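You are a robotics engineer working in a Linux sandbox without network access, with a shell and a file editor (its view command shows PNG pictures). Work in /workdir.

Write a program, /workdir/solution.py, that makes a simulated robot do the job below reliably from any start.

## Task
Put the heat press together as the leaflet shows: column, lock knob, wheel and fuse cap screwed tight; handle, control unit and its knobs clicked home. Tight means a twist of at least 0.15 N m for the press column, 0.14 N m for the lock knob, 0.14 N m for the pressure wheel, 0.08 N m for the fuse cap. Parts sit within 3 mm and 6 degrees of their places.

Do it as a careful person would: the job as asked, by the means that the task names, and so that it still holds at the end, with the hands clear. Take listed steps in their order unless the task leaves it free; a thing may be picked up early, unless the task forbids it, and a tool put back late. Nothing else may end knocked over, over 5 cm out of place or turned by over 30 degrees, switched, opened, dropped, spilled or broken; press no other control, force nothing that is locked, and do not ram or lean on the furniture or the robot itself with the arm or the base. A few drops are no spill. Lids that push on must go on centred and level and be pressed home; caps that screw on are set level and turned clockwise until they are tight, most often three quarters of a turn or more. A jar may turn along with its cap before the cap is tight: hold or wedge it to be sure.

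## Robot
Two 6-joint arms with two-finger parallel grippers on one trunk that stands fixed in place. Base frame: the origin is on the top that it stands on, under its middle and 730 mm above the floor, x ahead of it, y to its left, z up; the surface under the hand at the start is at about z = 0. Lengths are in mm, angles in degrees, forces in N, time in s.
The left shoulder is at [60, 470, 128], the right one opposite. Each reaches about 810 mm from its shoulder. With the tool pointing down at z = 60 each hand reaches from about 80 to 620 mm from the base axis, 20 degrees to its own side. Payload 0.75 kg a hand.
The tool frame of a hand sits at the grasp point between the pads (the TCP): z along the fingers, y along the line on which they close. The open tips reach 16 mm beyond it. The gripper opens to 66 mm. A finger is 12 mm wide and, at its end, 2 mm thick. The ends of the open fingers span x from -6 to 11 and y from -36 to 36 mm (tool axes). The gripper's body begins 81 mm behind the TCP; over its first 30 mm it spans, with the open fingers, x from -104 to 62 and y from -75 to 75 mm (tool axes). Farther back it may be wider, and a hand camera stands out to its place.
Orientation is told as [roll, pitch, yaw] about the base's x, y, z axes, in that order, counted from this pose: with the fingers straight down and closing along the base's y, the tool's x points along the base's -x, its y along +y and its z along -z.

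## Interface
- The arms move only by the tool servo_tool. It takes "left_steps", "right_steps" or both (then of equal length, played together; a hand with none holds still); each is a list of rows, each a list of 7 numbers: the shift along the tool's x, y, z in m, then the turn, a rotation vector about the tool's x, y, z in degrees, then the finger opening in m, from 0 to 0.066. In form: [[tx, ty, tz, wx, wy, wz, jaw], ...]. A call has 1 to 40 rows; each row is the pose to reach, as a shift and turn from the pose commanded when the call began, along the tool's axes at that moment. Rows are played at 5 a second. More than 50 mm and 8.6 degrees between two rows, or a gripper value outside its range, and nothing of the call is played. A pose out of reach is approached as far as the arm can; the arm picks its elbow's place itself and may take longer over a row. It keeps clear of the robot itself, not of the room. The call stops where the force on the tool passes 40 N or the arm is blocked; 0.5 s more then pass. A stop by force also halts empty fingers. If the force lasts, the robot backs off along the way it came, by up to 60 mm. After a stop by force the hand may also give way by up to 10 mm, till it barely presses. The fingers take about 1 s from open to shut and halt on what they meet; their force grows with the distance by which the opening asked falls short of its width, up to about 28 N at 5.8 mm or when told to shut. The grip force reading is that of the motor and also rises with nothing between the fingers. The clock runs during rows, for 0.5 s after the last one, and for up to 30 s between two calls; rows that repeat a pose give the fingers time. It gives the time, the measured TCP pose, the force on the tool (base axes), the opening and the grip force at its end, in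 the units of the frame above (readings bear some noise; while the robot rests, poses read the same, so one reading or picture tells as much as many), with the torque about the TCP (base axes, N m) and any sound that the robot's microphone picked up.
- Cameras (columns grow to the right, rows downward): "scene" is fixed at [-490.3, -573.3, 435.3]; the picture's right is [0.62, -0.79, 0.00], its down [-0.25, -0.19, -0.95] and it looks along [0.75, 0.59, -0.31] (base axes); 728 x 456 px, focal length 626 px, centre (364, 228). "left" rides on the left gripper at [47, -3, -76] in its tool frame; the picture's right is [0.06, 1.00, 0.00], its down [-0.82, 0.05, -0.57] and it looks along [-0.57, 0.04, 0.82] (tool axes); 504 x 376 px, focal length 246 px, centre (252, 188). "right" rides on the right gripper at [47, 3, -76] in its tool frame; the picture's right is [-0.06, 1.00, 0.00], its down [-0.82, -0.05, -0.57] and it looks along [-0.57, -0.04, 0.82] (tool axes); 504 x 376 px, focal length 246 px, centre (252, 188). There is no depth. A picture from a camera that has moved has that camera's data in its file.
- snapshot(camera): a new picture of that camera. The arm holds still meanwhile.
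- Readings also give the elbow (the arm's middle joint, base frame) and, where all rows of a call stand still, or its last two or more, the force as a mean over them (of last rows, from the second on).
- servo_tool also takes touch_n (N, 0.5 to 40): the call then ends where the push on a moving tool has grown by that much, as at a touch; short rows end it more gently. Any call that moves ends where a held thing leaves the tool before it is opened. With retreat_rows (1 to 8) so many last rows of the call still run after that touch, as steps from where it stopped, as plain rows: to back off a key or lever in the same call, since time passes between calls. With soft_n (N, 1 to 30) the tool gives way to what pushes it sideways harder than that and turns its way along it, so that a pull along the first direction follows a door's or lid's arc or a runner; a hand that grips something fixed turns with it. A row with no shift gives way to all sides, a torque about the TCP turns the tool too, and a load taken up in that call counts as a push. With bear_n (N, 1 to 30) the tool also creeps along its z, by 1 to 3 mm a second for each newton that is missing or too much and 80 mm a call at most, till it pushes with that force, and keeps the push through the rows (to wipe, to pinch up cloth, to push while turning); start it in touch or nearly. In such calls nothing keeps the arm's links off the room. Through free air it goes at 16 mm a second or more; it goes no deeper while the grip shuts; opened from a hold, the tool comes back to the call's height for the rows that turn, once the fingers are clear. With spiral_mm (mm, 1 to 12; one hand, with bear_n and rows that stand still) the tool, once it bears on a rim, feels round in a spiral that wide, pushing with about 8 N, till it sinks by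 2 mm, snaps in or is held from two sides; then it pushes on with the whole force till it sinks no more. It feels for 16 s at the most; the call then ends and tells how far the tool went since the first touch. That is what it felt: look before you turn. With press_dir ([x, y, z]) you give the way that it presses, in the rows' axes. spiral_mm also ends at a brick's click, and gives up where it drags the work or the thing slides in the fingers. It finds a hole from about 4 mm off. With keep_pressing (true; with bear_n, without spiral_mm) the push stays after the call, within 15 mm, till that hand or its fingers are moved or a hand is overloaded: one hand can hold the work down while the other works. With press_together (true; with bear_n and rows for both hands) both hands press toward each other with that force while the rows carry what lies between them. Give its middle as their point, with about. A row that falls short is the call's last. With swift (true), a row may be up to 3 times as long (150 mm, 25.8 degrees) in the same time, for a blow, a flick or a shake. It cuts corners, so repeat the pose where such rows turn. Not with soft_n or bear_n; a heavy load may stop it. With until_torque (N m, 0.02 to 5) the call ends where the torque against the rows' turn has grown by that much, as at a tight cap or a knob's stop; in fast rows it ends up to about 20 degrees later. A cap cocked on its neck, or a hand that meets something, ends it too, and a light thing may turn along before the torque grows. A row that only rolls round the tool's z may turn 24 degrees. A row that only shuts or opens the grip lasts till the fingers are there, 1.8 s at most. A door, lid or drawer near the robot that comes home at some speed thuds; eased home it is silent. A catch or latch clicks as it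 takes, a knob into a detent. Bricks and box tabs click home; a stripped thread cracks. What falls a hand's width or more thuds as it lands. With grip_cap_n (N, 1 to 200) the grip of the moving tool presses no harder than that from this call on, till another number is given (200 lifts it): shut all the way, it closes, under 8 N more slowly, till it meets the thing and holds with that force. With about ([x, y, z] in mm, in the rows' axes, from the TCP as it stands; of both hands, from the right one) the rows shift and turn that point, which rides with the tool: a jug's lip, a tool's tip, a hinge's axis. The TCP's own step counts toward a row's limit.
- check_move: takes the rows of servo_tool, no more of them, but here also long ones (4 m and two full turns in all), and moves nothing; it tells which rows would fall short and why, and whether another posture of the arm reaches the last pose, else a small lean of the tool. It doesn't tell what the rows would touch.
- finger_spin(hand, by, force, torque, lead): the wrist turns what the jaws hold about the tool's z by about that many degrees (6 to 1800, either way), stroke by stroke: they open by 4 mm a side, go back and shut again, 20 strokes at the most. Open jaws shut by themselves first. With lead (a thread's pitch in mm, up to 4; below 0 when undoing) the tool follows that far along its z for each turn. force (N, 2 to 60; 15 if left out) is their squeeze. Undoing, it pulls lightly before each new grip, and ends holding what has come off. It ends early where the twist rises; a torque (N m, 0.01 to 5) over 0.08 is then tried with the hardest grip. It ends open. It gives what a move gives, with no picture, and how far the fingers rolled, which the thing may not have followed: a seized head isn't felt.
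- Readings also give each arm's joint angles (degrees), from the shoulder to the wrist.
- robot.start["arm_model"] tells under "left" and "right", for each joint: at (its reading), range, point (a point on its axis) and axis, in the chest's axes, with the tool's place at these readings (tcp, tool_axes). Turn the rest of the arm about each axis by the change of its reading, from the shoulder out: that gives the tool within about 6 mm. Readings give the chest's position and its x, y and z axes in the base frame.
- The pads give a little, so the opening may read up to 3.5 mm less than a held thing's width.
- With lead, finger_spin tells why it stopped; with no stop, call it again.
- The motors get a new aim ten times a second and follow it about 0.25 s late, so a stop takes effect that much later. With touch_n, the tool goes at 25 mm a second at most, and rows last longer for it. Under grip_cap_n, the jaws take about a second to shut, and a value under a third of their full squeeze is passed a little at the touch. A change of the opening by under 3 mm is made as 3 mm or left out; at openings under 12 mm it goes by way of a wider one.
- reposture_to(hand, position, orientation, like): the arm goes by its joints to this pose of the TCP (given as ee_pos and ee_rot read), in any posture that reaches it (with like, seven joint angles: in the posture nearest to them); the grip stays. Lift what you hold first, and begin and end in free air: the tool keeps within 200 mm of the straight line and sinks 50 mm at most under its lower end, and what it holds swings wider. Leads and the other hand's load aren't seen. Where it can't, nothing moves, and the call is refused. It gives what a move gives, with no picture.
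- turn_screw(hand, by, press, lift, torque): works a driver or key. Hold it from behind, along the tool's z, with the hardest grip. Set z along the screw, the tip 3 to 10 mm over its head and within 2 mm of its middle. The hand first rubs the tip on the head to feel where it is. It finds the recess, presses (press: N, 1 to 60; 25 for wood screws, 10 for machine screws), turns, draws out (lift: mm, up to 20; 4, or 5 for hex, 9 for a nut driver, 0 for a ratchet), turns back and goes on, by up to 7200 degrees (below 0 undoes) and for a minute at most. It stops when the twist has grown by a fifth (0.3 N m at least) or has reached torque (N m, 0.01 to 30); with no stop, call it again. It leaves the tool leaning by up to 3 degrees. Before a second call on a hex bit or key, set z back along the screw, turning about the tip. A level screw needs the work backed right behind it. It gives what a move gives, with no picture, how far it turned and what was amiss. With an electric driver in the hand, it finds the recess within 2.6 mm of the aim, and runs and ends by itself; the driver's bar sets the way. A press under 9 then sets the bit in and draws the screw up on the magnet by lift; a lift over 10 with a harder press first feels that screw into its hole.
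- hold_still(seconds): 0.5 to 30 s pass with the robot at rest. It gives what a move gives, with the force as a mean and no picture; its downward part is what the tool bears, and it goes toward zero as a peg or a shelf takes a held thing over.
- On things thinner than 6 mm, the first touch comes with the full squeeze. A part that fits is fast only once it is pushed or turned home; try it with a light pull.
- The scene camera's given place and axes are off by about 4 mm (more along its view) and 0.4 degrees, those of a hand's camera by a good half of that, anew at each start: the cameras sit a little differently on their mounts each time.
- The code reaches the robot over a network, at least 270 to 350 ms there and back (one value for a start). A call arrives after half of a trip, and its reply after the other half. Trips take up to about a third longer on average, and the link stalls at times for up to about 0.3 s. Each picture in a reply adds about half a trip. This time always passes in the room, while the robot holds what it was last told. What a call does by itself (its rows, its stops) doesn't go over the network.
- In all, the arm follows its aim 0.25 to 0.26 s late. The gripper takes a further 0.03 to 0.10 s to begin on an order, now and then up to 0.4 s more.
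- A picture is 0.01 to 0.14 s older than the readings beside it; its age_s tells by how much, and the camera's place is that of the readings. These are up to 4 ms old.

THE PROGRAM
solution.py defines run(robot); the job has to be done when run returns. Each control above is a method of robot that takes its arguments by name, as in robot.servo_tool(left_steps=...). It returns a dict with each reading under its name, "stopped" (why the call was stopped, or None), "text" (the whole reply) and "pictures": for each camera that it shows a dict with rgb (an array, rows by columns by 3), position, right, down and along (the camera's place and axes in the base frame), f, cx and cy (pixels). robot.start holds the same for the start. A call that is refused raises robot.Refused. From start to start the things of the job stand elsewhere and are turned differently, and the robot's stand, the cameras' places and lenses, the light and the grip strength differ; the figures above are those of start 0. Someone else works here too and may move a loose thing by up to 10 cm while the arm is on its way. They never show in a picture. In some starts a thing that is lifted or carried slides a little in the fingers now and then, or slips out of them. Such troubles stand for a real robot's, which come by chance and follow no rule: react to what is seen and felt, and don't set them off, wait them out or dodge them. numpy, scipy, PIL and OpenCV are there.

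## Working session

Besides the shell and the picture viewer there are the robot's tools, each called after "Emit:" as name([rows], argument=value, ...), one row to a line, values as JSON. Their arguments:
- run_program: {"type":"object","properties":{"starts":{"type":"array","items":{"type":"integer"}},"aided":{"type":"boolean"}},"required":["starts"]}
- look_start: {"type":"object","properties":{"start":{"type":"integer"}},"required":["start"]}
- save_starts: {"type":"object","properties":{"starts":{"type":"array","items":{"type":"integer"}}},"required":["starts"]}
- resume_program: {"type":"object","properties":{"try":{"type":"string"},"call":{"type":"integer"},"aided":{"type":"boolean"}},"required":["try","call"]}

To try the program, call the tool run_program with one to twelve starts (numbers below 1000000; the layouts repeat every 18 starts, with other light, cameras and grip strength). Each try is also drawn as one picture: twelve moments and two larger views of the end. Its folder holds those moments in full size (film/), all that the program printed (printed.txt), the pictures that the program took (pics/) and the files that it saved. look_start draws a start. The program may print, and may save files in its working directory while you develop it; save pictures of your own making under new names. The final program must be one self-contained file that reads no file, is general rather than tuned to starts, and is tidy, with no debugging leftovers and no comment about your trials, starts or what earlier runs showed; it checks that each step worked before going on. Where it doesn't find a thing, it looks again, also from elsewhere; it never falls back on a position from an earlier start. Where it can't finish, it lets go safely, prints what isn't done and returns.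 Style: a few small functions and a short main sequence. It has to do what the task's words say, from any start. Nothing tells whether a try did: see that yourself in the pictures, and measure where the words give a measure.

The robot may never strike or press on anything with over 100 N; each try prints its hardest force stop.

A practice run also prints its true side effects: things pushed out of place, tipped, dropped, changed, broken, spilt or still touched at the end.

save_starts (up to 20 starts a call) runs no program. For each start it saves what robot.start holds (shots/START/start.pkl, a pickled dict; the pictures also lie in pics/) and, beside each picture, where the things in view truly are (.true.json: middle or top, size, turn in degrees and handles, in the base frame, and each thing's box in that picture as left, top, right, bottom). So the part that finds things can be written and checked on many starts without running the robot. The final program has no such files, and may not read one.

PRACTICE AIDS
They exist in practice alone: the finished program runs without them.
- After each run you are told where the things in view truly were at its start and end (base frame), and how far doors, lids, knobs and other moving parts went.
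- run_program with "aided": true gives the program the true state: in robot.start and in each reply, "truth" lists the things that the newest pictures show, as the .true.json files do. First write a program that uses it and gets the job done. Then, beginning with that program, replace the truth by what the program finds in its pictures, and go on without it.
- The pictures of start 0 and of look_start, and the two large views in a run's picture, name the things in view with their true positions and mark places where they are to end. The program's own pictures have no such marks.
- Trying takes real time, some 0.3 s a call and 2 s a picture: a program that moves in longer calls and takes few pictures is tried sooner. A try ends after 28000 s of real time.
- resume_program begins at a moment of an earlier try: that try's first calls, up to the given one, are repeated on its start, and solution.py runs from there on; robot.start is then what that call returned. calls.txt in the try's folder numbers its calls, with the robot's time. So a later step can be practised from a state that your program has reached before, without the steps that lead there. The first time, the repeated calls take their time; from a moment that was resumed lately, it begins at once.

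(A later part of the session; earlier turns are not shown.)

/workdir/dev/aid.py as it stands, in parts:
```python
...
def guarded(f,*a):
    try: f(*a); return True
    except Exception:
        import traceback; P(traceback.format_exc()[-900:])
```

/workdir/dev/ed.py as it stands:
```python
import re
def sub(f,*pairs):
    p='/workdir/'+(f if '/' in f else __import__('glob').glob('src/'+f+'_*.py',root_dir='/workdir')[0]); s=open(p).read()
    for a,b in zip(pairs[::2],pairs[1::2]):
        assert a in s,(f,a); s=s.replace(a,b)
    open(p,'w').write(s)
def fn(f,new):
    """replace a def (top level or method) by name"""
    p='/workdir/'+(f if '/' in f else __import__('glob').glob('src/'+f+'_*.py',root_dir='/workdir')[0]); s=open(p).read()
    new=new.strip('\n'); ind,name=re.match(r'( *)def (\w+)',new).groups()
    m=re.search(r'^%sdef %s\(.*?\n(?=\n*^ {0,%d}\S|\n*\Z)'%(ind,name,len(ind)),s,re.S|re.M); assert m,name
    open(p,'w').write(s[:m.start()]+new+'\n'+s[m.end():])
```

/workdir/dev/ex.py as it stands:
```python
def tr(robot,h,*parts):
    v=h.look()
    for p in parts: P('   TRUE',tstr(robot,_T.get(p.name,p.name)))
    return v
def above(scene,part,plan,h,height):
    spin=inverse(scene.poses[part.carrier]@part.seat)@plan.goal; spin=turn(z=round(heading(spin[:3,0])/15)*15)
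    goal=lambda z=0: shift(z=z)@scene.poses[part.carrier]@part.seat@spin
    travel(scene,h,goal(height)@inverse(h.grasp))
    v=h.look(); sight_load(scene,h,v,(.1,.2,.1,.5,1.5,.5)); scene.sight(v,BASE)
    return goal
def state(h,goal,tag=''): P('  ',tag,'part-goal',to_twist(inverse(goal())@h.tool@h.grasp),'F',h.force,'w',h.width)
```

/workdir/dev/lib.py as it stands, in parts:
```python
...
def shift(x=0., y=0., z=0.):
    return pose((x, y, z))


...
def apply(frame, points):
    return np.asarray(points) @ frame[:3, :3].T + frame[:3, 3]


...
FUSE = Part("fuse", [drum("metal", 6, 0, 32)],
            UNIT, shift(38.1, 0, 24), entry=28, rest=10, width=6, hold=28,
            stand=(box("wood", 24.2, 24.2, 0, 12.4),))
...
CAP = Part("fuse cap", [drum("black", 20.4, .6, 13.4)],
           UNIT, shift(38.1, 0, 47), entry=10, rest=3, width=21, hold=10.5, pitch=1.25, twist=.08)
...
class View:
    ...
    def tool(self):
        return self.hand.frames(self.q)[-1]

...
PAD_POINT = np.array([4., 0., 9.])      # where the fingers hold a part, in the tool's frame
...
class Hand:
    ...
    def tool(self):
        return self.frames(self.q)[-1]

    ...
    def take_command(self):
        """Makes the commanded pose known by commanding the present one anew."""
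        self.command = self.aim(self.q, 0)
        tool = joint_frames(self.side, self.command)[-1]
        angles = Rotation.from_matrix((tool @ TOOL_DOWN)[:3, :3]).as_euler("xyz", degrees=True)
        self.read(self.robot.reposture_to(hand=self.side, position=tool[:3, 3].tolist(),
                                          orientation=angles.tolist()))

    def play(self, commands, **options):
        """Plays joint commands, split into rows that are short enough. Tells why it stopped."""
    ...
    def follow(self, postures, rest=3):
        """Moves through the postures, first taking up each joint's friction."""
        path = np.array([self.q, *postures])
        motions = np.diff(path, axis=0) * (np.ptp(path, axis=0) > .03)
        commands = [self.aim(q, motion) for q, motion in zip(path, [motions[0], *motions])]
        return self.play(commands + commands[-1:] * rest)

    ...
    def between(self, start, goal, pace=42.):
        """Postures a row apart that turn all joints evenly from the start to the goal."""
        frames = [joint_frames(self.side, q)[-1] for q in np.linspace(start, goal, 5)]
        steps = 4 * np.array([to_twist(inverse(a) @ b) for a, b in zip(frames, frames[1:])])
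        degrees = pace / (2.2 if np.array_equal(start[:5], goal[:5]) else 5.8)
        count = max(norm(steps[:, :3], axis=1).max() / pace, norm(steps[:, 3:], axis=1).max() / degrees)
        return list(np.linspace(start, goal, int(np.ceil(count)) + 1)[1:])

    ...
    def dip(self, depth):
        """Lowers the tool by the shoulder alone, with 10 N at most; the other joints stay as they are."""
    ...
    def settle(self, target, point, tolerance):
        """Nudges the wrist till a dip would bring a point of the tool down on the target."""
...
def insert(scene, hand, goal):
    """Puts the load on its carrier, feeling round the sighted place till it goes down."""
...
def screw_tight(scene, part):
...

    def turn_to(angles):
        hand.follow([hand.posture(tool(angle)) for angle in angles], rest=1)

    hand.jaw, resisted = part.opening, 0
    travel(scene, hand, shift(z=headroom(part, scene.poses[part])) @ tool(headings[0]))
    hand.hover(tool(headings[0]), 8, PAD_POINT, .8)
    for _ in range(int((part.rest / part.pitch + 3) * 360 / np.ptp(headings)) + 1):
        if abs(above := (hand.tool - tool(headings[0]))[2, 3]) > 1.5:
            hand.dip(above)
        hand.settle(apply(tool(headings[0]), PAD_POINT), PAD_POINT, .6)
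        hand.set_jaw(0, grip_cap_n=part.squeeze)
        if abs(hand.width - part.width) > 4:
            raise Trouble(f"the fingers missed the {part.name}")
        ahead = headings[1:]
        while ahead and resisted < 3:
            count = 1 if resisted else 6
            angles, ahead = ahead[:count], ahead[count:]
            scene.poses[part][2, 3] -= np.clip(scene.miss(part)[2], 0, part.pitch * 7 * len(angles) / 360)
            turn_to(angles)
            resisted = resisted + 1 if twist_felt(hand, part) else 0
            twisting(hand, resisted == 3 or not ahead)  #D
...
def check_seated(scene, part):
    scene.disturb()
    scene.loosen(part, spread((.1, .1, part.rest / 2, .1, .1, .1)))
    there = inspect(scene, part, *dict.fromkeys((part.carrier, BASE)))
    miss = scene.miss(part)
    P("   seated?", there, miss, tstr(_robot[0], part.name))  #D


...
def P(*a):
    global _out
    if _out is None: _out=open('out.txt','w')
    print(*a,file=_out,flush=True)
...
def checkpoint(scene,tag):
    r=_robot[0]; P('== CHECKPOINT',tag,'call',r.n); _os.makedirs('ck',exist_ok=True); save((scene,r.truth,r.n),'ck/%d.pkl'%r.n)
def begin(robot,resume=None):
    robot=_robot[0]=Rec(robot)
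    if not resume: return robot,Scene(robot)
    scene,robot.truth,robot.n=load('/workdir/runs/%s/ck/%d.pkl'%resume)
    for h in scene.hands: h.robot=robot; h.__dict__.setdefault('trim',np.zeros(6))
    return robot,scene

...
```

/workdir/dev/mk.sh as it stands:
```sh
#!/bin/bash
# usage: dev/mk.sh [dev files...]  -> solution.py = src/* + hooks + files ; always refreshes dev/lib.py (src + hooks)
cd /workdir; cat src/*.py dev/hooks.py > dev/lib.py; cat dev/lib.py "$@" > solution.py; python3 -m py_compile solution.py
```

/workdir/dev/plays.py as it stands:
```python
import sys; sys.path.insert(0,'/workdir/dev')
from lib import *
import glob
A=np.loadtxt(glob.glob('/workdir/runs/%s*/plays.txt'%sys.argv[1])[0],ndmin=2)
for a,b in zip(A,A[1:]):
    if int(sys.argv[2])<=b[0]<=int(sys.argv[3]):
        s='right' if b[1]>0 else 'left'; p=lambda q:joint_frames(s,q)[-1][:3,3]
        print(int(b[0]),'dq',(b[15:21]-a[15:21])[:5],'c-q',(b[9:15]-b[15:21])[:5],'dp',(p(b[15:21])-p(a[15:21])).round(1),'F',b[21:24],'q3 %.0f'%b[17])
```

```bash
cd /workdir && sed -n 975,998p runs/025_start6/calls.txt | cut -c1-250; python3 dev/plays.py 025 975 995; ls runs/025_start6/pics | head -40
```

```text
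975 2014.5 s servo_tool
976 2017.2 s servo_tool
977 2019.7 s servo_tool
978 2021.6 s servo_tool
979 2023.5 s servo_tool
980 2025.4 s servo_tool
981 2027.3 s servo_tool
982 2029.8 s servo_tool
983 2032.3 s servo_tool
984 2034.2 s servo_tool
985 2034.6 s snapshot
986 2036.7 s servo_tool
987 2041.0 s servo_tool
988 2043.2 s servo_tool
989 2044.7 s servo_tool
990 2046.2 s servo_tool
991 2048.2 s servo_tool
992 2050.1 s servo_tool
993 2052.0 s servo_tool
994 2053.9 s servo_tool
995 2056.1 s servo_tool
996 2056.4 s snapshot
997 2061.1 s servo_tool
998 2061.5 s snapshot
975 dq [ 77.8   54.02 -45.23   2.2   -8.76] c-q [-0.1  -0.5   0.64 -0.01 -0.89] dp [  49.1 -539.4 -143.6] F [-7.4 11.4 -1.6] q3 57
976 dq [-0.14 -0.05  4.85 -0.02 -5.61] c-q [-0.1  -0.46  0.06  0.01 -0.31] dp [  1.1   0.8 -24.8] F [ 1.7 -2.5  4.7] q3 62
977 dq [-0.02  0.8  -0.02  0.   -0.07] c-q [ 0.02 -0.35 -0.4  -0.    0.07] dp [-0.   0.3 -7.2] F [-5.9  7.5  0.2] q3 62
978 dq [ 0.01  0.06 -0.48  0.36  0.78] c-q [-0.01 -1.52  0.07 -0.19 -0.62] dp [-1.5 -0.2  2. ] F [-5.6  7.5 -1.7] q3 62
979 dq [-0.04  0.   -0.41 -0.36  0.06] c-q [ 0.04 -1.47  0.    0.15 -0.15] dp [ 2.2 -0.4  2.1] F [ 1.9 -2.3  1.1] q3 61
980 dq [-0.02 -0.02  0.    0.34  0.27] c-q [ 0.02 -1.44 -0.42 -0.11  0.03] dp [-1.4  0.2  0.2] F [-5.9  7.2 -3.3] q3 61
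981 dq [-0.02 -0.02 -0.41 -0.01  0.33] c-q [ 0.02 -1.45  0.    0.01 -0.33] dp [ 0.5 -0.4  2.3] F [-4.6  5.8 -0.2] q3 61
982 dq [ 0.18  0.52 -0.88 -0.26  0.27] c-q [ 0.16 -0.25  0.28  0.12 -0.85] dp [ 0.7 -2.4 -0.2] F [-10.5  18.3   5.2] q3 60
983 dq [ 0.22  0.17 -0.26  0.02 -0.11] c-q [ 0.2  -0.02 -0.15  0.1  -0.46] dp [-1.  -2.3 -0.2] F [-9.1 15.   4.8] q3 60
984 dq [ 0.13 -0.02  0.1  -0.02 -0.1 ] c-q [ 0.22 -2.25  0.54  0.12 -0.95] dp [-1.  -0.6 -0.3] F [  8.2 -12.1   3.5] q3 60
986 dq [ 0.02  0.   -0.35 -0.    0.35] c-q [-0.03 -1.39 -0.19  0.14 -0.22] dp [ 0.  -0.3  1.8] F [-5.9  9.2 -3.6] q3 60
987 dq [-0.61 -0.27  2.82  0.26 -2.23] c-q [ 0.33 -3.04 -0.   -0.15  0.09] dp [  1.7   6.  -12.1] F [ 11.7 -16.9  -0.1] q3 62
988 dq [-0.03 -0.01 -0.41 -0.04  0.12] c-q [ 0.03 -3.03 -0.01  0.04 -0.12] dp [ 1.1 -0.9  2.2] F [  8.2 -13.1  -1.8] q3 62
989 dq [-0.02 -0.14  0.03 -0.01  0.01] c-q [ 0.05 -3.33 -0.04  0.06 -0.13] dp [0.2 0.2 1.1] F [ 1.6 -2.8 -5.9] q3 62
990 dq [-0.01 -0.47 -0.01  0.06  0.17] c-q [ 0.06 -3.15 -0.03  0.   -0.3 ] dp [-0.2  0.1  4.4] F [ 6.4 -9.7 -2.6] q3 62
991 dq [ 0.02 -0.02 -0.63  0.34  0.91] c-q [-0.02 -1.44  0.22 -0.05 -0.39] dp [-1.4 -0.4  3.5] F [-5.3  5.9 -1.8] q3 61
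992 dq [-0.11  0.07 -0.35  0.03  0.48] c-q [ 0.11 -1.53 -0.07 -0.12 -0.18] dp [0.6 0.7 1.2] F [-7.   9.4 -4.1] q3 61
993 dq [-0.02 -0.09 -0.24  0.33  0.49] c-q [ 0.02 -1.37 -0.17 -0.18 -0.28] dp [-1.1  0.   2.1] F [-6.9 10.1 -2.5] q3 61
994 dq [-0.05  0.06 -0.61  0.08  0.43] c-q [ 0.05 -1.52  0.19 -0.08 -0.43] dp [ 0.7 -0.7  2.6] F [-7.   9.7 -3.7] q3 60
995 dq [-0.14 -1.14 -4.17 -1.04  5.79] c-q [-0.04 -3.29 -0.28 -0.25  0.16] dp [ 2.   5.8 32.2] F [ 0.8 -1.4 -6. ] q3 56
1052_right.json
1052_right.png
1065_left.json
1065_left.png
1076_left.json
1076_left.png
1078_left.json
1078_left.png
1092_left.json
1092_left.png
1105_left.json
1105_left.png
1116_left.json
1116_left.png
1120_left.json
1120_left.png
1122_left.json
1122_left.png
```

```bash
cd /workdir && cat dev/plays.py dev/plot.py; ls runs/*/plays.txt; wc -l runs/*/plays.txt; python3 -c "import matplotlib; print(matplotlib.__version__)"
```

```text
import sys; sys.path.insert(0,'/workdir/dev')
from lib import *
import glob
A=np.loadtxt(glob.glob('/workdir/runs/%s*/plays.txt'%sys.argv[1])[0],ndmin=2)
for a,b in zip(A,A[1:]):
    if int(sys.argv[2])<=b[0]<=int(sys.argv[3]):
        s='right' if b[1]>0 else 'left'; p=lambda q:joint_frames(s,q)[-1][:3,3]
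        print(int(b[0]),'dq',(b[15:21]-a[15:21])[:5],'c-q',(b[9:15]-b[15:21])[:5],'dp',(p(b[15:21])-p(a[15:21])).round(1),'F',b[21:24],'q3 %.0f'%b[17])
import numpy as np,cv2
from PIL import Image
def panel(series,title='',w=400,h=260,line=False):
    im=np.full((h,w,3),255,np.uint8); X=np.concatenate([s[0] for s in series]);Y=np.concatenate([s[1] for s in series])
    x0,x1,y0,y1=X.min(),X.max()+1e-9,Y.min(),Y.max()+1e-9
    f=lambda x,y:(int(40+(x-x0)/(x1-x0)*(w-50)),int(h-20-(y-y0)/(y1-y0)*(h-40)))
    cv2.line(im,f(x0,0),f(x1,0),(200,200,200));cv2.line(im,f(0,y0),f(0,y1),(200,200,200))
    for (x,y),c in zip(series,[(220,0,0),(0,0,220),(0,150,0),(200,120,0),(150,0,150),(0,0,0)]*3):
        for a,b in zip(x,y): cv2.circle(im,f(a,b),2,c,-1)
        if line: cv2.polylines(im,[np.array([f(a,b) for a,b in zip(x,y)])],False,c)
    for t,p in ((title,(60,12)),('%.2f'%y1,(0,25)),('%.2f'%y0,(0,h-22)),('%.2f'%x0,(30,h-4)),('%.2f'%x1,(w-50,h-4))): cv2.putText(im,t,p,0,.4,(0,0,0))
    return im
def grid(ims,cols,out='view/m.png'):
    ims=list(ims)
    while len(ims)%cols: ims.append(ims[0]*0)
    Image.fromarray(np.vstack([np.hstack(ims[i:i+cols]) for i in range(0,len(ims),cols)])).save(out)
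runs/016_start6/plays.txt
runs/017_start6/plays.txt
runs/018_start6/plays.txt
runs/019_start6/plays.txt
runs/020_start6/plays.txt
runs/021_start6/plays.txt
runs/022_start6/plays.txt
runs/023_start6/plays.txt
runs/024_start6/plays.txt
runs/025_start6/plays.txt
   110 runs/016_start6/plays.txt
   165 runs/017_start6/plays.txt
   160 runs/018_start6/plays.txt
    17 runs/019_start6/plays.txt
    17 runs/020_start6/plays.txt
    93 runs/021_start6/plays.txt
   199 runs/022_start6/plays.txt
   151 runs/023_start6/plays.txt
    78 runs/024_start6/plays.txt
    60 runs/025_start6/plays.txt
  1050 totalTraceback (most recent call last):
  File "<string>", line 1, in <module>
    import matplotlib; print(matplotlib.__version__)
    ^^^^^^^^^^^^^^^^^
ModuleNotFoundError: No module named 'matplotlib'
```

```bash
cd /workdir && python3 - <<'E'
import sys; sys.path.insert(0,'dev')
from ed import *
sub('h','''        if abs(above := (hand.tool - tool(headings[0]))[2, 3]) > 1.5:
            hand.dip(above)
        hand.settle(apply(tool(headings[0]), PAD_POINT), PAD_POINT, .6)
''','''        hand.settle(apply(tool(headings[0]), PAD_POINT), PAD_POINT, .6)
        if abs(above := (hand.tool - tool(headings[0]))[2, 3]) > 1:
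            hand.dip(above)
''')
sub('c','UNIT, shift(38.1, 0, 24), entry=28, rest=10','UNIT, shift(38.1, 0, 22), entry=30, rest=24.5')
E
cat > dev/e10.py <<'E'
def bands(h):
    c0=h.command.copy(); out=[]
    for s in (1,-1,1,-1):
        h.play(list(np.linspace(h.command,c0+s*np.array([2,3,2,2,2,2]),12)[1:])+[c0+s*np.array([2,3,2,2,2,2])]*4); P(h.side,s,h.command-h.q,h.q)
    h.play([c0]*3)
def run(robot):
    robot,scene=begin(robot,('025_start6',1041))
    for h in scene.hands:
        bands(h); h.take_command(); bands(h)
    global twisting
    tw=twisting
    def twisting(h,end):
        tw(h,end)
        if end: tr(robot,h,CAP)
    guarded(screw_tight,scene,CAP); check_seated(scene,CAP); checkpoint(scene,'cap tight')
    CAP.twist=.25
    CAP.rest=-2.5
    guarded(screw_tight,scene,CAP); check_seated(scene,CAP)
E
dev/mk.sh dev/aid.py dev/ex.py dev/e10.py
```

```text
(no output)
```

Emit:
resume_program(try="025_start6", call=1041, aided=true)

```text
start 6: the program crashed; ended at 2160 s after 0 calls; force stops 0; side effects: none; picture: runs/026_start6/film.png
truly, at the start (base frame, mm): heat press base middle [330.0, 112.0, 25.0], turned -96.0 degrees; lower platen middle [265.0, 425.0, 15.0], turned 15.0 degrees; silicone pad middle [320.0, 335.0, 11.0], turned -4.0 degrees; heater head middle [400.0, 442.0, 54.0], turned -90.0 degrees; coil spring middle [50.0, 328.0, 13.0], turned 47.0 degrees; spacer tube middle [109.0, 264.0, 40.0], turned 29.0 degrees; press arm middle [475.0, 417.0, 18.0], turned 0.0 degrees; press column middle [465.0, 298.0, 73.0], turned -90.0 degrees; lock knob middle [52.0, -92.0, 12.0], turned -155.0 degrees; pressure wheel middle [264.0, -93.0, 17.0], turned 34.0 degrees; handle rod middle [460.0, -285.0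, 48.0], turned -90.0 degrees; handle grip middle [124.0, -290.0, 13.0], turned -98.0 degrees; control unit middle [425.0, -125.0, 34.0], turned -90.0 degrees; heat knob middle [331.0, -108.0, 13.0], turned 50.0 degrees; time knob middle [369.0, -180.0, 13.0], turned -19.0 degrees; fuse cap middle [488.0, -369.0, 7.0], turned -140.0 degrees
truly, at the end (base frame, mm): heat press base middle [330.0, 112.0, 25.0], turned -96.0 degrees; lower platen middle [290.0, 157.0, 50.0], turned -96.0 degrees; heater head middle [290.0, 158.0, 117.0], turned -97.0 degrees; spacer tube middle [399.0, 145.0, 85.0], turned -37.0 degrees; press arm middle [344.0, 152.0, 137.0], turned -97.0 degrees; pressure wheel middle [290.0, 158.0, 162.0], turned -95.0 degrees; control unit middle [312.0, 36.0, 42.0], turned -96.0 degrees; heat knob middle [276.0, 40.0, 69.0], turned 10.0 degrees; time knob middle [314.0, 36.0, 68.0], turned -8.0 degrees; fuse cap middle [349.0, 32.0, 67.0], turned 42.0 degrees; control tray middle [350.0, -200.0, 13.0], turned -90.0 degrees; heat press leaflet middle [615.0, 95.0, 133.0], turned -90.0 degrees; platen tray middle [350.0, 390.0, 10.0], turned -90.0 degrees
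Traceback (most recent call last):
  File "solution.py", line 1411, in run
    robot,scene=begin(robot,('025_start6',1041))
                ~~~~~^^^^^^^^^^^^^^^^^^^^^^^^^^^
  File "solution.py", line 1331, in begin
    scene,robot.truth,robot.n=load('/workdir/runs/%s/ck/%d.pkl'%resume)
                              ~~~~^^^^^^^^^^^^^^^^^^^^^^^^^^^^^^^^^^^^^
  File "solution.py", line 1306, in load
    def load(f): return _Un(open(f,'rb')).load()
                            ~~~~^^^^^^^^
FileNotFoundError: [Errno 2] No such file or directory: '/workdir/runs/025_start6/ck/1041.pkl'
```

```bash
cd /workdir && cat runs/026_start6/out.txt | cut -c1-200
```

```text
cat: runs/026_start6/out.txt: No such file or directory
```

```bash
cd /workdir && sed -i "s/'025_start6',1041/'025_start6',998/" dev/e10.py && dev/mk.sh dev/aid.py dev/ex.py dev/e10.py
```

```text
(no output)
```

Emit:
resume_program(try="025_start6", call=998, aided=true)

```text
start 6: the program ran to its end; ended at 2401 s after 144 calls; force stops 1, the hardest at 40 N; side effects: none; picture: runs/027_start6/film.png
truly, at the start (base frame, mm): heat press base middle [330.0, 112.0, 25.0], turned -96.0 degrees; lower platen middle [265.0, 425.0, 15.0], turned 15.0 degrees; silicone pad middle [320.0, 335.0, 11.0], turned -4.0 degrees; heater head middle [400.0, 442.0, 54.0], turned -90.0 degrees; coil spring middle [50.0, 328.0, 13.0], turned 47.0 degrees; spacer tube middle [109.0, 264.0, 40.0], turned 29.0 degrees; press arm middle [475.0, 417.0, 18.0], turned 0.0 degrees; press column middle [465.0, 298.0, 73.0], turned -90.0 degrees; lock knob middle [52.0, -92.0, 12.0], turned -155.0 degrees; pressure wheel middle [264.0, -93.0, 17.0], turned 34.0 degrees; handle rod middle [460.0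, -285.0, 48.0], turned -90.0 degrees; handle grip middle [124.0, -290.0, 13.0], turned -98.0 degrees; control unit middle [425.0, -125.0, 34.0], turned -90.0 degrees; heat knob middle [331.0, -108.0, 13.0], turned 50.0 degrees; time knob middle [369.0, -180.0, 13.0], turned -19.0 degrees; fuse cap middle [488.0, -369.0, 7.0], turned -140.0 degrees
truly, at the end (base frame, mm): heat press base middle [330.0, 112.0, 25.0], turned -96.0 degrees; lower platen middle [290.0, 158.0, 50.0], turned -96.0 degrees; silicone pad middle [290.0, 157.0, 62.0], turned -96.0 degrees; heater head middle [290.0, 159.0, 117.0], turned -97.0 degrees; coil spring middle [289.0, 158.0, 111.0], turned -69.0 degrees; spacer tube middle [399.0, 145.0, 85.0], turned -37.0 degrees; press arm middle [344.0, 152.0, 137.0], turned -97.0 degrees; press column middle [399.0, 145.0, 99.0], turned -66.0 degrees; lock knob middle [399.0, 145.0, 163.0], turned -79.0 degrees; pressure wheel middle [290.0, 159.0, 162.0], turned -96.0 degrees; handle rod middle [344.0, 152.0, 175.0], turned -170.0 degrees; handle grip middle [344.0, 152.0, 220.0], turned -115.0 degrees; control unit middle [280.0, 59.0, 50.0], turned -106.0 degrees; heat knob middle [246.0, 68.0, 77.0], turned 6.0 degrees; time knob middle [282.0, 58.0, 76.0], turned -17.0 degrees; fuse cap middle [317.0, 48.0, 74.0], turned -160.0 degrees
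```

```bash
cd /workdir; cat runs/027_start6/out.txt | cut -c1-200
```

```text
left 1 [ 0.12 -0.51 -0.14  0.19  0.22  0.17] [58.09 41.39 52.2   2.13 93.25  2.  ]
left -1 [-0.08 -2.74 -0.59 -0.23  0.18  0.05] [54.29 37.62 48.65 -1.45 89.29 -1.89]
left 1 [ 0.17 -0.61 -0.01  0.08 -0.2   0.2 ] [58.04 41.49 52.07  2.24 93.68  1.97]
left -1 [-0.08 -3.39 -0.19 -0.11 -0.16  0.06] [54.29 38.27 48.24 -1.57 89.63 -1.89]
left 1 [-0.08 -0.33  0.06  0.24  0.02  0.02] [57.97 40.49 51.15  2.06 93.4   1.89]
left -1 [-0.2  -2.62 -0.81 -0.21 -0.02 -0.01] [54.09 36.78 48.02 -1.49 89.45 -2.08]
left 1 [ 0.27  0.24 -0.85  0.07  0.55  0.27] [57.62 39.92 52.06  2.23 92.87  1.63]
left -1 [-0.23 -2.52 -1.02 -0.1   0.09 -0.15] [54.12 36.68 48.23 -1.6  89.33 -1.95]
right 1 [0.31 0.12 0.07 0.04 0.25 0.37] [-21.32 -16.6  104.56  -1.2   97.69  -3.07]
   [1011 servo_tool t=2104.7] stopped in row 13 (right hand): the force on the tool passed its limit at 40 N (the readings are from after the stop); the commanded pose is now the measured one
right -1 [-0.01 -0.5  -0.4   0.    0.   -0.01] [-22.45 -19.77 102.46  -1.84  94.97  -7.01]
right 1 [-0.06  0.15 -0.11  0.12  0.1   0.01] [-20.94 -16.64 104.75  -1.28  97.84  -2.71]
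right -1 [-2.65 -2.67 -1.49 -3.14 -1.01 -0.18] [-22.35 -19.82 102.13  -2.02  94.94  -6.52]
right 1 [ 0.26  0.23 -0.18  0.23  0.33  0.3 ] [-20.53 -17.54 104.28  -0.89  97.31  -4.14]
right -1 [-1.74 -2.05 -1.27 -2.07 -0.74  0.07] [-22.53 -21.26 101.37  -2.59  94.38  -7.91]
right 1 [ 0.39  0.2  -0.14  0.13  0.42  0.41] [-20.66 -17.51 104.24  -0.8   97.22  -4.25]
right -1 [-1.85 -2.42 -1.01 -2.25 -0.76 -0.05] [-22.43 -20.89 101.11  -2.42  94.41  -7.79]
   strokes left 0.0 154
   1029 twist 0.08/0.4 0.03/0.3 0.03/0.2 0.06/0.5 w 18.9
   TRUE fuse cap [349.0, 32.0, 68.0] yaw -29.0 tilt 0 z [61.0, 75.0]
   settle 2.3 2.2 0.5
   [1036 servo_tool t=2171.9] heard: pop
   1039 twist 0.04/0.7 0.05/0.4 0.06/0.5 0.06/0.9 w 19.2
   TRUE fuse cap [349.0, 33.0, 71.0] yaw -173.0 tilt 2 z [64.0, 78.0]
   settle 2.6 1.2 1.1 0.9 0.3
   1052 twist 0.04/0.2 0.05/0.4 0.05/0.1 0.06/0.4 w 19.6
   TRUE fuse cap [348.0, 33.0, 70.0] yaw 41.0 tilt 2 z [62.0, 77.0]
   settle 1.6 1.8 1.2 1.4 1.7 0.4
   1066 twist 0.03/0.6 0.06/0.4 0.05/0.4 0.04/0.4 w 19.9
   TRUE fuse cap [348.0, 33.0, 69.0] yaw -105.0 tilt 2 z [61.0, 76.0]
   settle 1.8 1.9 1.0 0.3
   1078 twist 0.17/0.7 0.32/1.4 0.22/1.0 0.26/1.0 w 19.2
   TRUE fuse cap [349.0, 32.0, 68.0] yaw -153.0 tilt 0 z [61.0, 75.0]
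 1083 see base q0.96 n162 d[ 0.1 -0.4  0.1 -0.  -0.   0.1] err [-0.3 -0.8 -0.6] tilt 0/0.1
 1083 see control unit q0.91 n189 d[ 0.1  0.1  0.9 -0.  -0.  -0.2] err [ 0.  -1.5 -1.4] tilt 0/0.5
 1083 see fuse cap q0.98 n41 d[ 0.  -0.1 -0.3 -0.1 -0.1 -0. ] err [-0.2 -1.9  0.2] tilt 0/0.2
 1085 see base q0.96 n143 d[ 0.4  0.1 -0.3  0.  -0.1 -0. ] err [-0.2 -0.8 -0.6] tilt 0/0.1
 1085 see control unit q0.99 n219 d[ 0.   0.2  1.2 -0.1  0.1 -0.2] err [-0.  -1.5 -1.4] tilt 0/0.5
 1085 see fuse cap q0.98 n41 d[ 0.1 -0.1 -0.1  0.  -0.1 -0. ] err [-0.2 -2.   0.1] tilt 0/0.2
   seated? True [ 0.07 -0.04 -0.23 -0.15 -0.12 -0.  ] fuse cap [349.0, 32.0, 67.0] yaw -153.0 tilt 0 z [60.0, 74.0]
== CHECKPOINT cap tight call 1085
   strokes left 0.0 112
   settle 2.1 2.3 2.6 2.2 1.2 0.7
   settle 0.7 0.7 0.7 0.8 0.7 0.2
   1102 twist 0.25/1.3 0.32/1.4 0.27/1.4 w 18.5
   TRUE fuse cap [349.0, 32.0, 68.0] yaw -153.0 tilt 0 z [61.0, 75.0]
   settle 1.0 0.5
   1115 twist 0.30/1.3 0.36/1.8 0.33/1.5 0.32/1.5 w 19.9
   TRUE fuse cap [346.0, 36.0, 75.0] yaw -154.0 tilt 7 z [67.0, 83.0]
   settle 2.8 0.5
   [1127 servo_tool t=2362.0] stopped in row 5 (left hand): the held thing left the tool; the commanded pose is now the measured one
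   1128 twist 0.25/1.2 0.30/1.3 0.02/0.0 w 0.0
   TRUE fuse cap [336.0, 50.0, 74.0] yaw -157.0 tilt 0 z [67.0, 81.0]
   settle 1.5 0.6
Traceback (most recent call last):
  File "solution.py", line 1391, in guarded
    try: f(*a); return True
         ~^^^^
  File "solution.py", line 1161, in screw_tight
    raise Trouble(f"the fingers missed the {part.name}")
<run_path>.Trouble: the fingers missed the fuse cap

 1135 see base q0.80 n190 d[ 0.1  0.  -0.2 -0.  -0.1  0.1] err [-0.1 -1.  -0.6] tilt 0/0.1
 1135 see control unit q0.00 n227 d[ 0.  0. -0. -0.  0.  0.] err [ 31.1 -24.7  -8.4] tilt 0/0.5
 1135 see fuse cap q0.02 n44 d[-0.   0.   0.3 -0.  -0.  -0. ] err [ 31.9 -18.1  -6.9] tilt 0/0.2
 1137 see base q0.72 n135 d[-0.4 -0.2 -0.1 -0.  -0.1  0. ] err [-0.2 -0.9 -0.6] tilt 0/0.1
 1137 see control unit q0.00 n207 d[-0.   0.1 -0.  -0.  -0.  -0. ] err [ 31.1 -24.6  -8.4] tilt 0/0.5
 1137 see fuse cap q0.04 n44 d[-0.1  0.   1.5  0.   0.   0. ] err [ 31.9 -18.   -6.9] tilt 0/0.2
 1139 see base q0.57 n208 d[-0.3  0.1  0.2  0.  -0.   0.1] err [-0.2 -0.9 -0.6] tilt 0/0.1
 1139 see control unit q0.10 n201 d[-0.3 -0.  -0.4 -0.  -0.  -0. ] err [ 31.2 -24.6  -8.4] tilt 0/0.5
 1139 see fuse cap q0.02 n43 d[-0.1 -0.  -0.1 -0.  -0.   0. ] err [ 32.  -18.   -6.9] tilt 0/0.2
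 1142 see base q0.74 n153 d[-0.6 -0.3 -0.3 -0.  -0.  -0. ] err [-0.3 -0.5 -0.6] tilt 0/0.1
 1142 see control unit q0.00 n201 d[ 0.  0.  0. -0.  0. -0.] err [ 31.  -24.2  -8.4] tilt 0/0.5
 1142 see fuse cap q0.04 n44 d[ 0.   0.1  0.3 -0.   0.  -0. ] err [ 31.8 -17.6  -6.9] tilt 0/0.2
   seated? False [ 0.07 -0.04 -0.19 -0.15 -0.12 -0.  ] fuse cap [317.0, 48.0, 74.0] yaw -160.0 tilt 0 z [67.0, 81.0]
```

```bash
cd /workdir && python3 dev/plays.py 027 1021 1053 | cut -c1-150; ls runs/027_start6/film
```

```text
1021 dq [ 0.22  0.68  0.85 -0.34  1.06] c-q [-0.06 -0.1   0.14  0.09  0.18] dp [-3.9  1.4 -7.9] F [-1.4  1.5  2.5] q3 102
1022 dq [ 78.47  54.88 -41.94   2.65 -10.85] c-q [-0.07 -1.06 -1.58  0.07  0.71] dp [  53.7 -539.8 -157.3] F [  7.6 -11.5  -1.6] q3 60
1023 dq [-0.23  0.33  2.9   0.37 -4.19] c-q [-0.13  0.86 -0.63  0.06  0.19] dp [  2.2  -1.8 -18. ] F [ 0.2 -0.9  3.5] q3 63
1024 dq [ 0.01  0.45  0.72 -0.01 -0.57] c-q [-0.01  0.92 -1.13  0.01  0.57] dp [-0.8  1.1 -7.9] F [-6.   9.9 -0.9] q3 64
1025 dq [-0.05 -0.33  0.58 -0.   -0.96] c-q [ 0.05 -1.12 -1.    0.    0.96] dp [ 1.  -0.6  0. ] F [ 12.4 -18.2  -0.4] q3 64
1026 dq [ 0.13  1.32 -2.35 -0.09  1.81] c-q [ 0.16  0.95 -1.56  0.16  1.  ] dp [ 0.9 -2.9  0.1] F [-5.6 10.7 -0.1] q3 62
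1027 dq [ 0.24  0.51 -0.86  0.02  0.45] c-q [ 0.18  0.84 -1.39 -0.04  0.84] dp [-0.9 -2.7 -0.2] F [-3.8  7.8 -0.3] q3 61
1028 dq [ 0.25 -0.1   0.19  0.05 -0.11] c-q [ 0.23 -1.43 -0.59  0.09  0.26] dp [-2.3 -1.1 -0.1] F [  7.3 -11.1  -1.3] q3 61
1029 dq [ 0.18 -0.24  0.47 -0.12 -0.25] c-q [ 0.17 -1.39 -0.66  0.21  0.32] dp [-1.6  0.1 -0.2] F [ 13.2 -16.6   1.8] q3 62
1031 dq [ 0.16 -0.02  0.31 -0.01 -0.  ] c-q [-0.1  -1.38 -0.8   0.07  0.19] dp [-1.9  0.3 -1.4] F [  8.2 -12.2  -1.7] q3 62
1032 dq [-0.79 -0.57  1.39  0.24 -0.64] c-q [ 0.04 -1.54 -1.01 -0.02  0.37] dp [ 3.5  6.3 -2. ] F [ 11.2 -15.3  -0.3] q3 63
1033 dq [ 0.02 -0.11  0.9  -0.42 -0.82] c-q [-0.02 -1.34 -1.31 -0.06  0.41] dp [ 0.5  1.5 -3.6] F [-0.4  1.6 -5.4] q3 64
1034 dq [ 0.   -0.01  0.3  -0.   -0.99] c-q [-0.   -1.44 -0.71 -0.11  0.4 ] dp [ 1.2 -1.8 -1.4] F [ 10.4 -14.9   0.1] q3 65
1035 dq [ 0.   -0.09  0.12 -0.04 -0.33] c-q [-0.   -1.36 -0.53  0.04  0.33] dp [ 0.5 -0.5  0.2] F [ 11.  -15.6   1. ] q3 65
1036 dq [ 0.11  0.97 -2.95  0.2   3.17] c-q [-0.02  0.62 -1.35  0.24  0.45] dp [-0.8 -1.8  6.3] F [-9.7 15.9 -4.3] q3 62
1037 dq [ 0.13  0.32 -0.3   0.09  0.14] c-q [ 0.11  0.7  -1.74  0.16  0.6 ] dp [-0.9 -1.3 -1.4] F [-9.4 15.1 -4.8] q3 61
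1038 dq [ 0.25 -0.2   0.75 -0.21 -0.77] c-q [ 0.17 -1.46 -1.5   0.19  0.67] dp [-1.5 -0.5 -2.1] F [ 6.7 -8.  -4.7] q3 62
1039 dq [ 0.11 -0.16  0.25 -0.01 -0.23] c-q [ 0.19 -1.51 -1.35  0.38  0.71] dp [-0.9 -0.4  0.2] F [ 2.6 -1.3 -6.4] q3 62
1041 dq [ 0.18  0.02 -0.15  0.14  0.14] c-q [-0.12 -1.35 -0.47 -0.01  0.15] dp [-1.7 -1.3  0.6] F [  7.6 -10.3   0.5] q3 62
1042 dq [-0.71 -0.74  1.24  0.15 -0.45] c-q [-0.04 -1.53 -1.1   0.08  0.44] dp [3.2 6.  0.3] F [ 11.2 -15.1   1. ] q3 64
1043 dq [ 0.03 -0.07  0.98 -0.56 -1.23] c-q [-0.03 -1.38 -1.39 -0.01  0.79] dp [ 1.4  0.9 -4.4] F [ 11.  -16.1  -0.4] q3 64
1044 dq [ 0.02 -0.11  0.62 -0.03 -0.71] c-q [-0.02 -1.34 -1.03 -0.06  0.4 ] dp [-0.2  0.1 -2.2] F [ 10.4 -15.3   1.1] q3 65
1045 dq [ 0.08 -0.41  0.91 -0.3  -1.06] c-q [-0.08 -1.03 -1.32  0.18  0.78] dp [ 0.2  0.2 -0.9] F [  6.7 -10.2  -1.3] q3 66
1046 dq [ 0.01 -0.41  0.76 -0.01 -1.05] c-q [-0.01 -1.02 -1.17  0.01  0.81] dp [ 0.3 -0.5 -0.1] F [ 10.9 -16.4   2. ] q3 67
1047 dq [ 0.01 -1.22  0.57 -0.06 -0.35] c-q [-0.01 -1.7  -0.98  0.06  0.35] dp [-0.1  0.4  8.2] F [ 4.4 -6.7 -4.3] q3 67
1048 dq [-0.03 -0.38  0.53  0.04 -0.55] c-q [ 0.03 -1.03 -0.94 -0.04  0.55] dp [-0.   0.2  0.8] F [ 4.8 -8.1  0.7] q3 68
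1049 dq [-0.16  3.05 -5.72  1.05  5.58] c-q [ 0.07  0.95 -1.72 -0.04  0.9 ] dp [ 0.2 -4.1  1.6] F [-7.1 11.9 -2.3] q3 62
1050 dq [ 0.21  0.28 -0.46 -0.    0.29] c-q [ 0.11  1.07 -1.95 -0.03  0.9 ] dp [-1.2 -1.7 -0.2] F [ 1.3 -0.6  1.9] q3 62
1051 dq [ 0.21 -0.02  0.2  -0.03 -0.41] c-q [ 0.21 -1.26 -1.17  0.    0.62] dp [-1.2 -1.5 -0.8] F [  9.9 -13.9  -0.2] q3 62
1052 dq [ 0.19 -0.26  0.52 -0.07 -0.18] c-q [ 0.15 -1.21 -1.3   0.08  0.63] dp [-2.   0.4 -0.3] F [ 5.5 -7.  -3.7] q3 62
00_2002s.png
01_2002s.png
02_2110s.png
03_2110s.png
04_2110s.png
05_2221s.png
06_2221s.png
07_2340s.png
08_2340s.png
09_2340s.png
10_2401s.png
11_2401s.png
```

View /workdir/runs/027_start6/film.png

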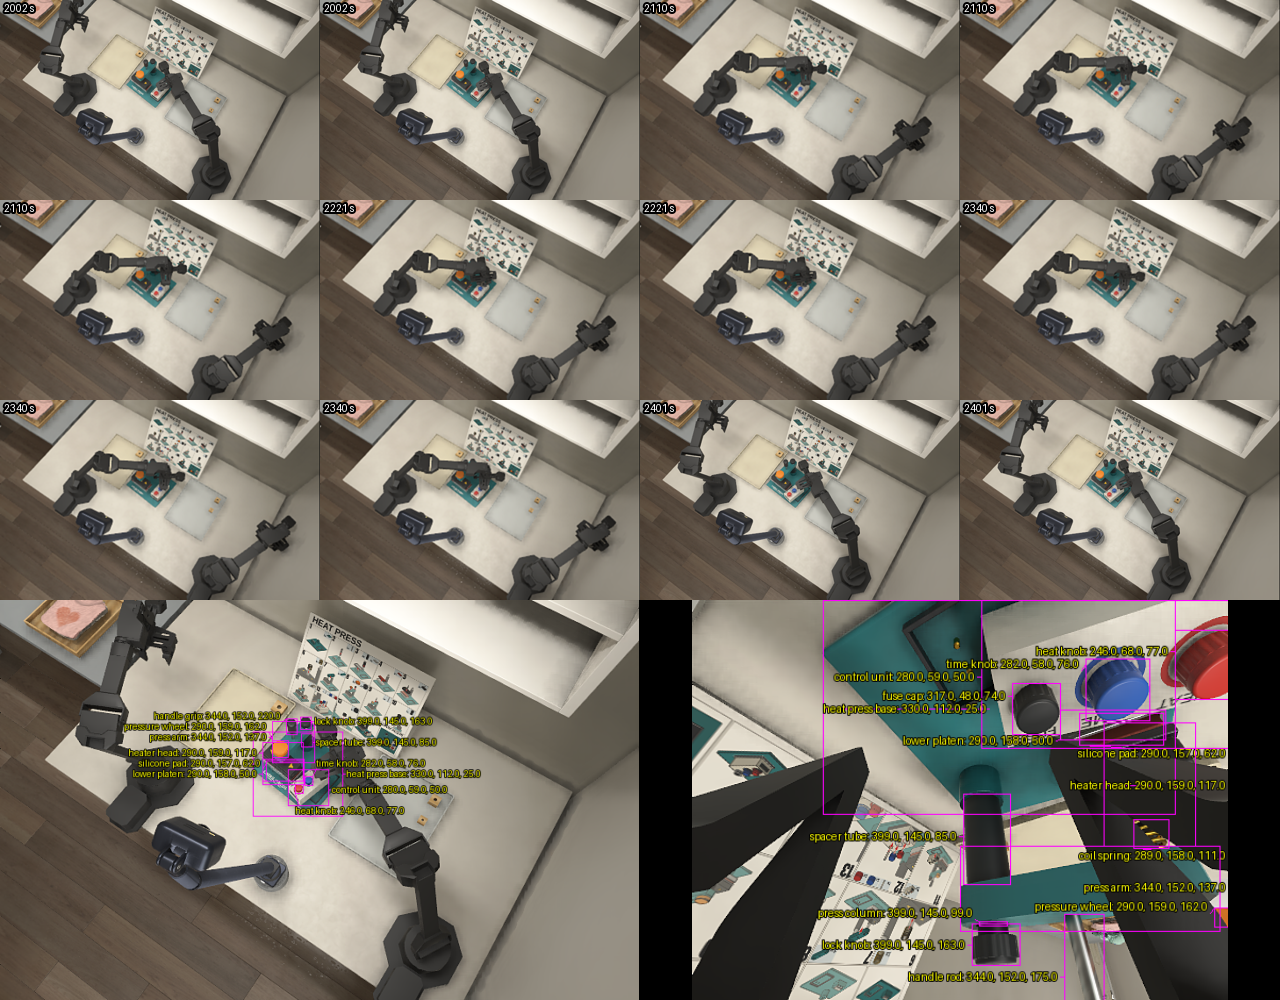

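```bash
cd /workdir
cat > dev/e10.py <<'E'
def bands(h,c0,tag):
    out=[]; amp=np.array([.7,2.4,1.3,1,1,1])
    for s in (1,-1):
        h.play(list(np.linspace(h.command,c0+s*amp,8)[1:])+[c0+s*amp]*3); out.append(h.command-h.q)
    mid=np.mean(out,0); P(h.side,tag,'mid',mid,'half',(out[0]-out[1])/2)
def run(robot):
    robot,scene=begin(robot)
    for h in scene.hands:
        h.take_command(); B=np.array([0,-15,100,0,95,0.]); h.follow(h.between(h.q,B))
    for h in scene.hands[:1]:
        A=np.array([45,20,60,0,100,0.]); h.follow(h.between(h.q,A)); h.take_command()
        for k in range(3): bands(h,A,'synced')
        for k in range(6):
            h.follow(h.between(h.q,B+[0,0,0,0,0,100*(k%2)])); h.follow(h.between(h.q,A))
            for j in range(2): bands(h,A,'swing%d'%k)
        for k in range(3):
            h.take_command()
            for j in range(2): bands(h,A,'synced')
        for k in range(3):
            for j in range(10): h.play([h.command+.3*(-1)**j])
            bands(h,A,'small ')
E
dev/mk.sh dev/aid.py dev/ex.py dev/e10.py
```

```text
(no output)
```

Emit:
run_program(starts=[6,2], aided=true)

```text
start 6: the program ran to its end; ended at 248 s after 99 calls; force stops 0; side effects: none; picture: runs/028_start6/film.png
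truly, at the start (base frame, mm): heat press base middle [330.0, 112.0, 25.0], turned -96.0 degrees; lower platen middle [265.0, 425.0, 15.0], turned 15.0 degrees; silicone pad middle [320.0, 335.0, 11.0], turned -4.0 degrees; heater head middle [400.0, 442.0, 54.0], turned -90.0 degrees; coil spring middle [50.0, 328.0, 13.0], turned 47.0 degrees; spacer tube middle [109.0, 264.0, 40.0], turned 29.0 degrees; press arm middle [475.0, 417.0, 18.0], turned 0.0 degrees; press column middle [465.0, 298.0, 73.0], turned -90.0 degrees; lock knob middle [52.0, -92.0, 12.0], turned -155.0 degrees; pressure wheel middle [264.0, -93.0, 17.0], turned 34.0 degrees; handle rod middle [460.0, -285.0, 48.0], turned -90.0 degrees; handle grip middle [124.0, -290.0, 13.0], turned -98.0 degrees; control unit middle [425.0, -125.0, 34.0], turned -90.0 degrees; heat knob middle [331.0, -108.0, 13.0], turned 50.0 degrees; time knob middle [369.0, -180.0, 13.0], turned -19.0 degrees; fuse cap middle [488.0, -369.0, 7.0], turned -140.0 degrees
truly, at the end (base frame, mm): heat press base middle [330.0, 112.0, 25.0], turned -96.0 degrees; lower platen middle [265.0, 425.0, 15.0], turned 15.0 degrees; silicone pad middle [320.0, 335.0, 11.0], turned -4.0 degrees; heater head middle [400.0, 442.0, 54.0], turned -90.0 degrees; coil spring middle [50.0, 328.0, 13.0], turned 47.0 degrees; spacer tube middle [109.0, 264.0, 40.0], turned 29.0 degrees; press arm middle [475.0, 417.0, 18.0], turned 0.0 degrees; fuse middle [385.0, -285.0, 21.0], turned -90.0 degrees; press column middle [465.0, 298.0, 73.0], turned -90.0 degrees; lock knob middle [52.0, -92.0, 12.0], turned -155.0 degrees; pressure wheel middle [264.0, -93.0, 17.0], turned 34.0 degrees; handle rod middle [460.0, -285.0, 48.0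], turned -90.0 degrees; handle grip middle [124.0, -290.0, 13.0], turned -98.0 degrees; control unit middle [425.0, -125.0, 34.0], turned -90.0 degrees; heat knob middle [331.0, -108.0, 13.0], turned 50.0 degrees; time knob middle [369.0, -180.0, 13.0], turned -19.0 degrees

start 2: the program ran to its end; ended at 249 s after 99 calls; force stops 0; side effects: none; picture: runs/028_start2/film.png
truly, at the start (base frame, mm): heat press base middle [315.0, 45.0, 25.0], turned 18.0 degrees; lower platen middle [232.0, 392.0, 15.0], turned -90.0 degrees; silicone pad middle [315.0, 392.0, 11.0], turned -90.0 degrees; heater head middle [400.0, 392.0, 54.0], turned -90.0 degrees; coil spring middle [327.0, 255.0, 18.0], turned 46.0 degrees; spacer tube middle [147.0, 320.0, 40.0], turned -4.0 degrees; press arm middle [475.0, 367.0, 18.0], turned 0.0 degrees; press column middle [465.0, 248.0, 73.0], turned -90.0 degrees; lock knob middle [212.0, -136.0, 17.0], turned -63.0 degrees; pressure wheel middle [129.0, -199.0, 12.0], turned -149.0 degrees; handle rod middle [460.0, -335.0, 48.0], turned -90.0 degrees; handle grip middle [276.0, -322.0, 18.0], turned -78.0 degrees; control unit middle [425.0, -175.0, 34.0], turned -90.0 degrees; heat knob middle [315.0, -170.0, 13.0], turned -90.0 degrees; time knob middle [431.0, -278.0, 13.0], turned -159.0 degrees; control tray middle [350.0, -250.0, 13.0], turned -90.0 degrees
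truly, at the end (base frame, mm): heat press base middle [315.0, 45.0, 25.0], turned 18.0 degrees; lower platen middle [232.0, 392.0, 15.0], turned -90.0 degrees; silicone pad middle [315.0, 392.0, 11.0], turned -90.0 degrees; heater head middle [400.0, 392.0, 54.0], turned -90.0 degrees; coil spring middle [327.0, 255.0, 18.0], turned 46.0 degrees; spacer tube middle [147.0, 320.0, 40.0], turned -4.0 degrees; press arm middle [475.0, 367.0, 18.0], turned 0.0 degrees; fuse middle [385.0, -335.0, 21.0], turned -90.0 degrees; press column middle [465.0, 248.0, 73.0], turned -90.0 degrees; lock knob middle [212.0, -136.0, 17.0], turned -63.0 degrees; pressure wheel middle [129.0, -199.0, 12.0], turned -149.0 degrees; handle rod middle [460.0, -335.0, 48.0], turned -90.0 degrees; handle grip middle [276.0, -322.0, 18.0], turned -78.0 degrees; control unit middle [425.0, -175.0, 34.0], turned -90.0 degrees; heat knob middle [315.0, -170.0, 13.0], turned -90.0 degrees; time knob middle [431.0, -278.0, 13.0], turned -159.0 degrees
```

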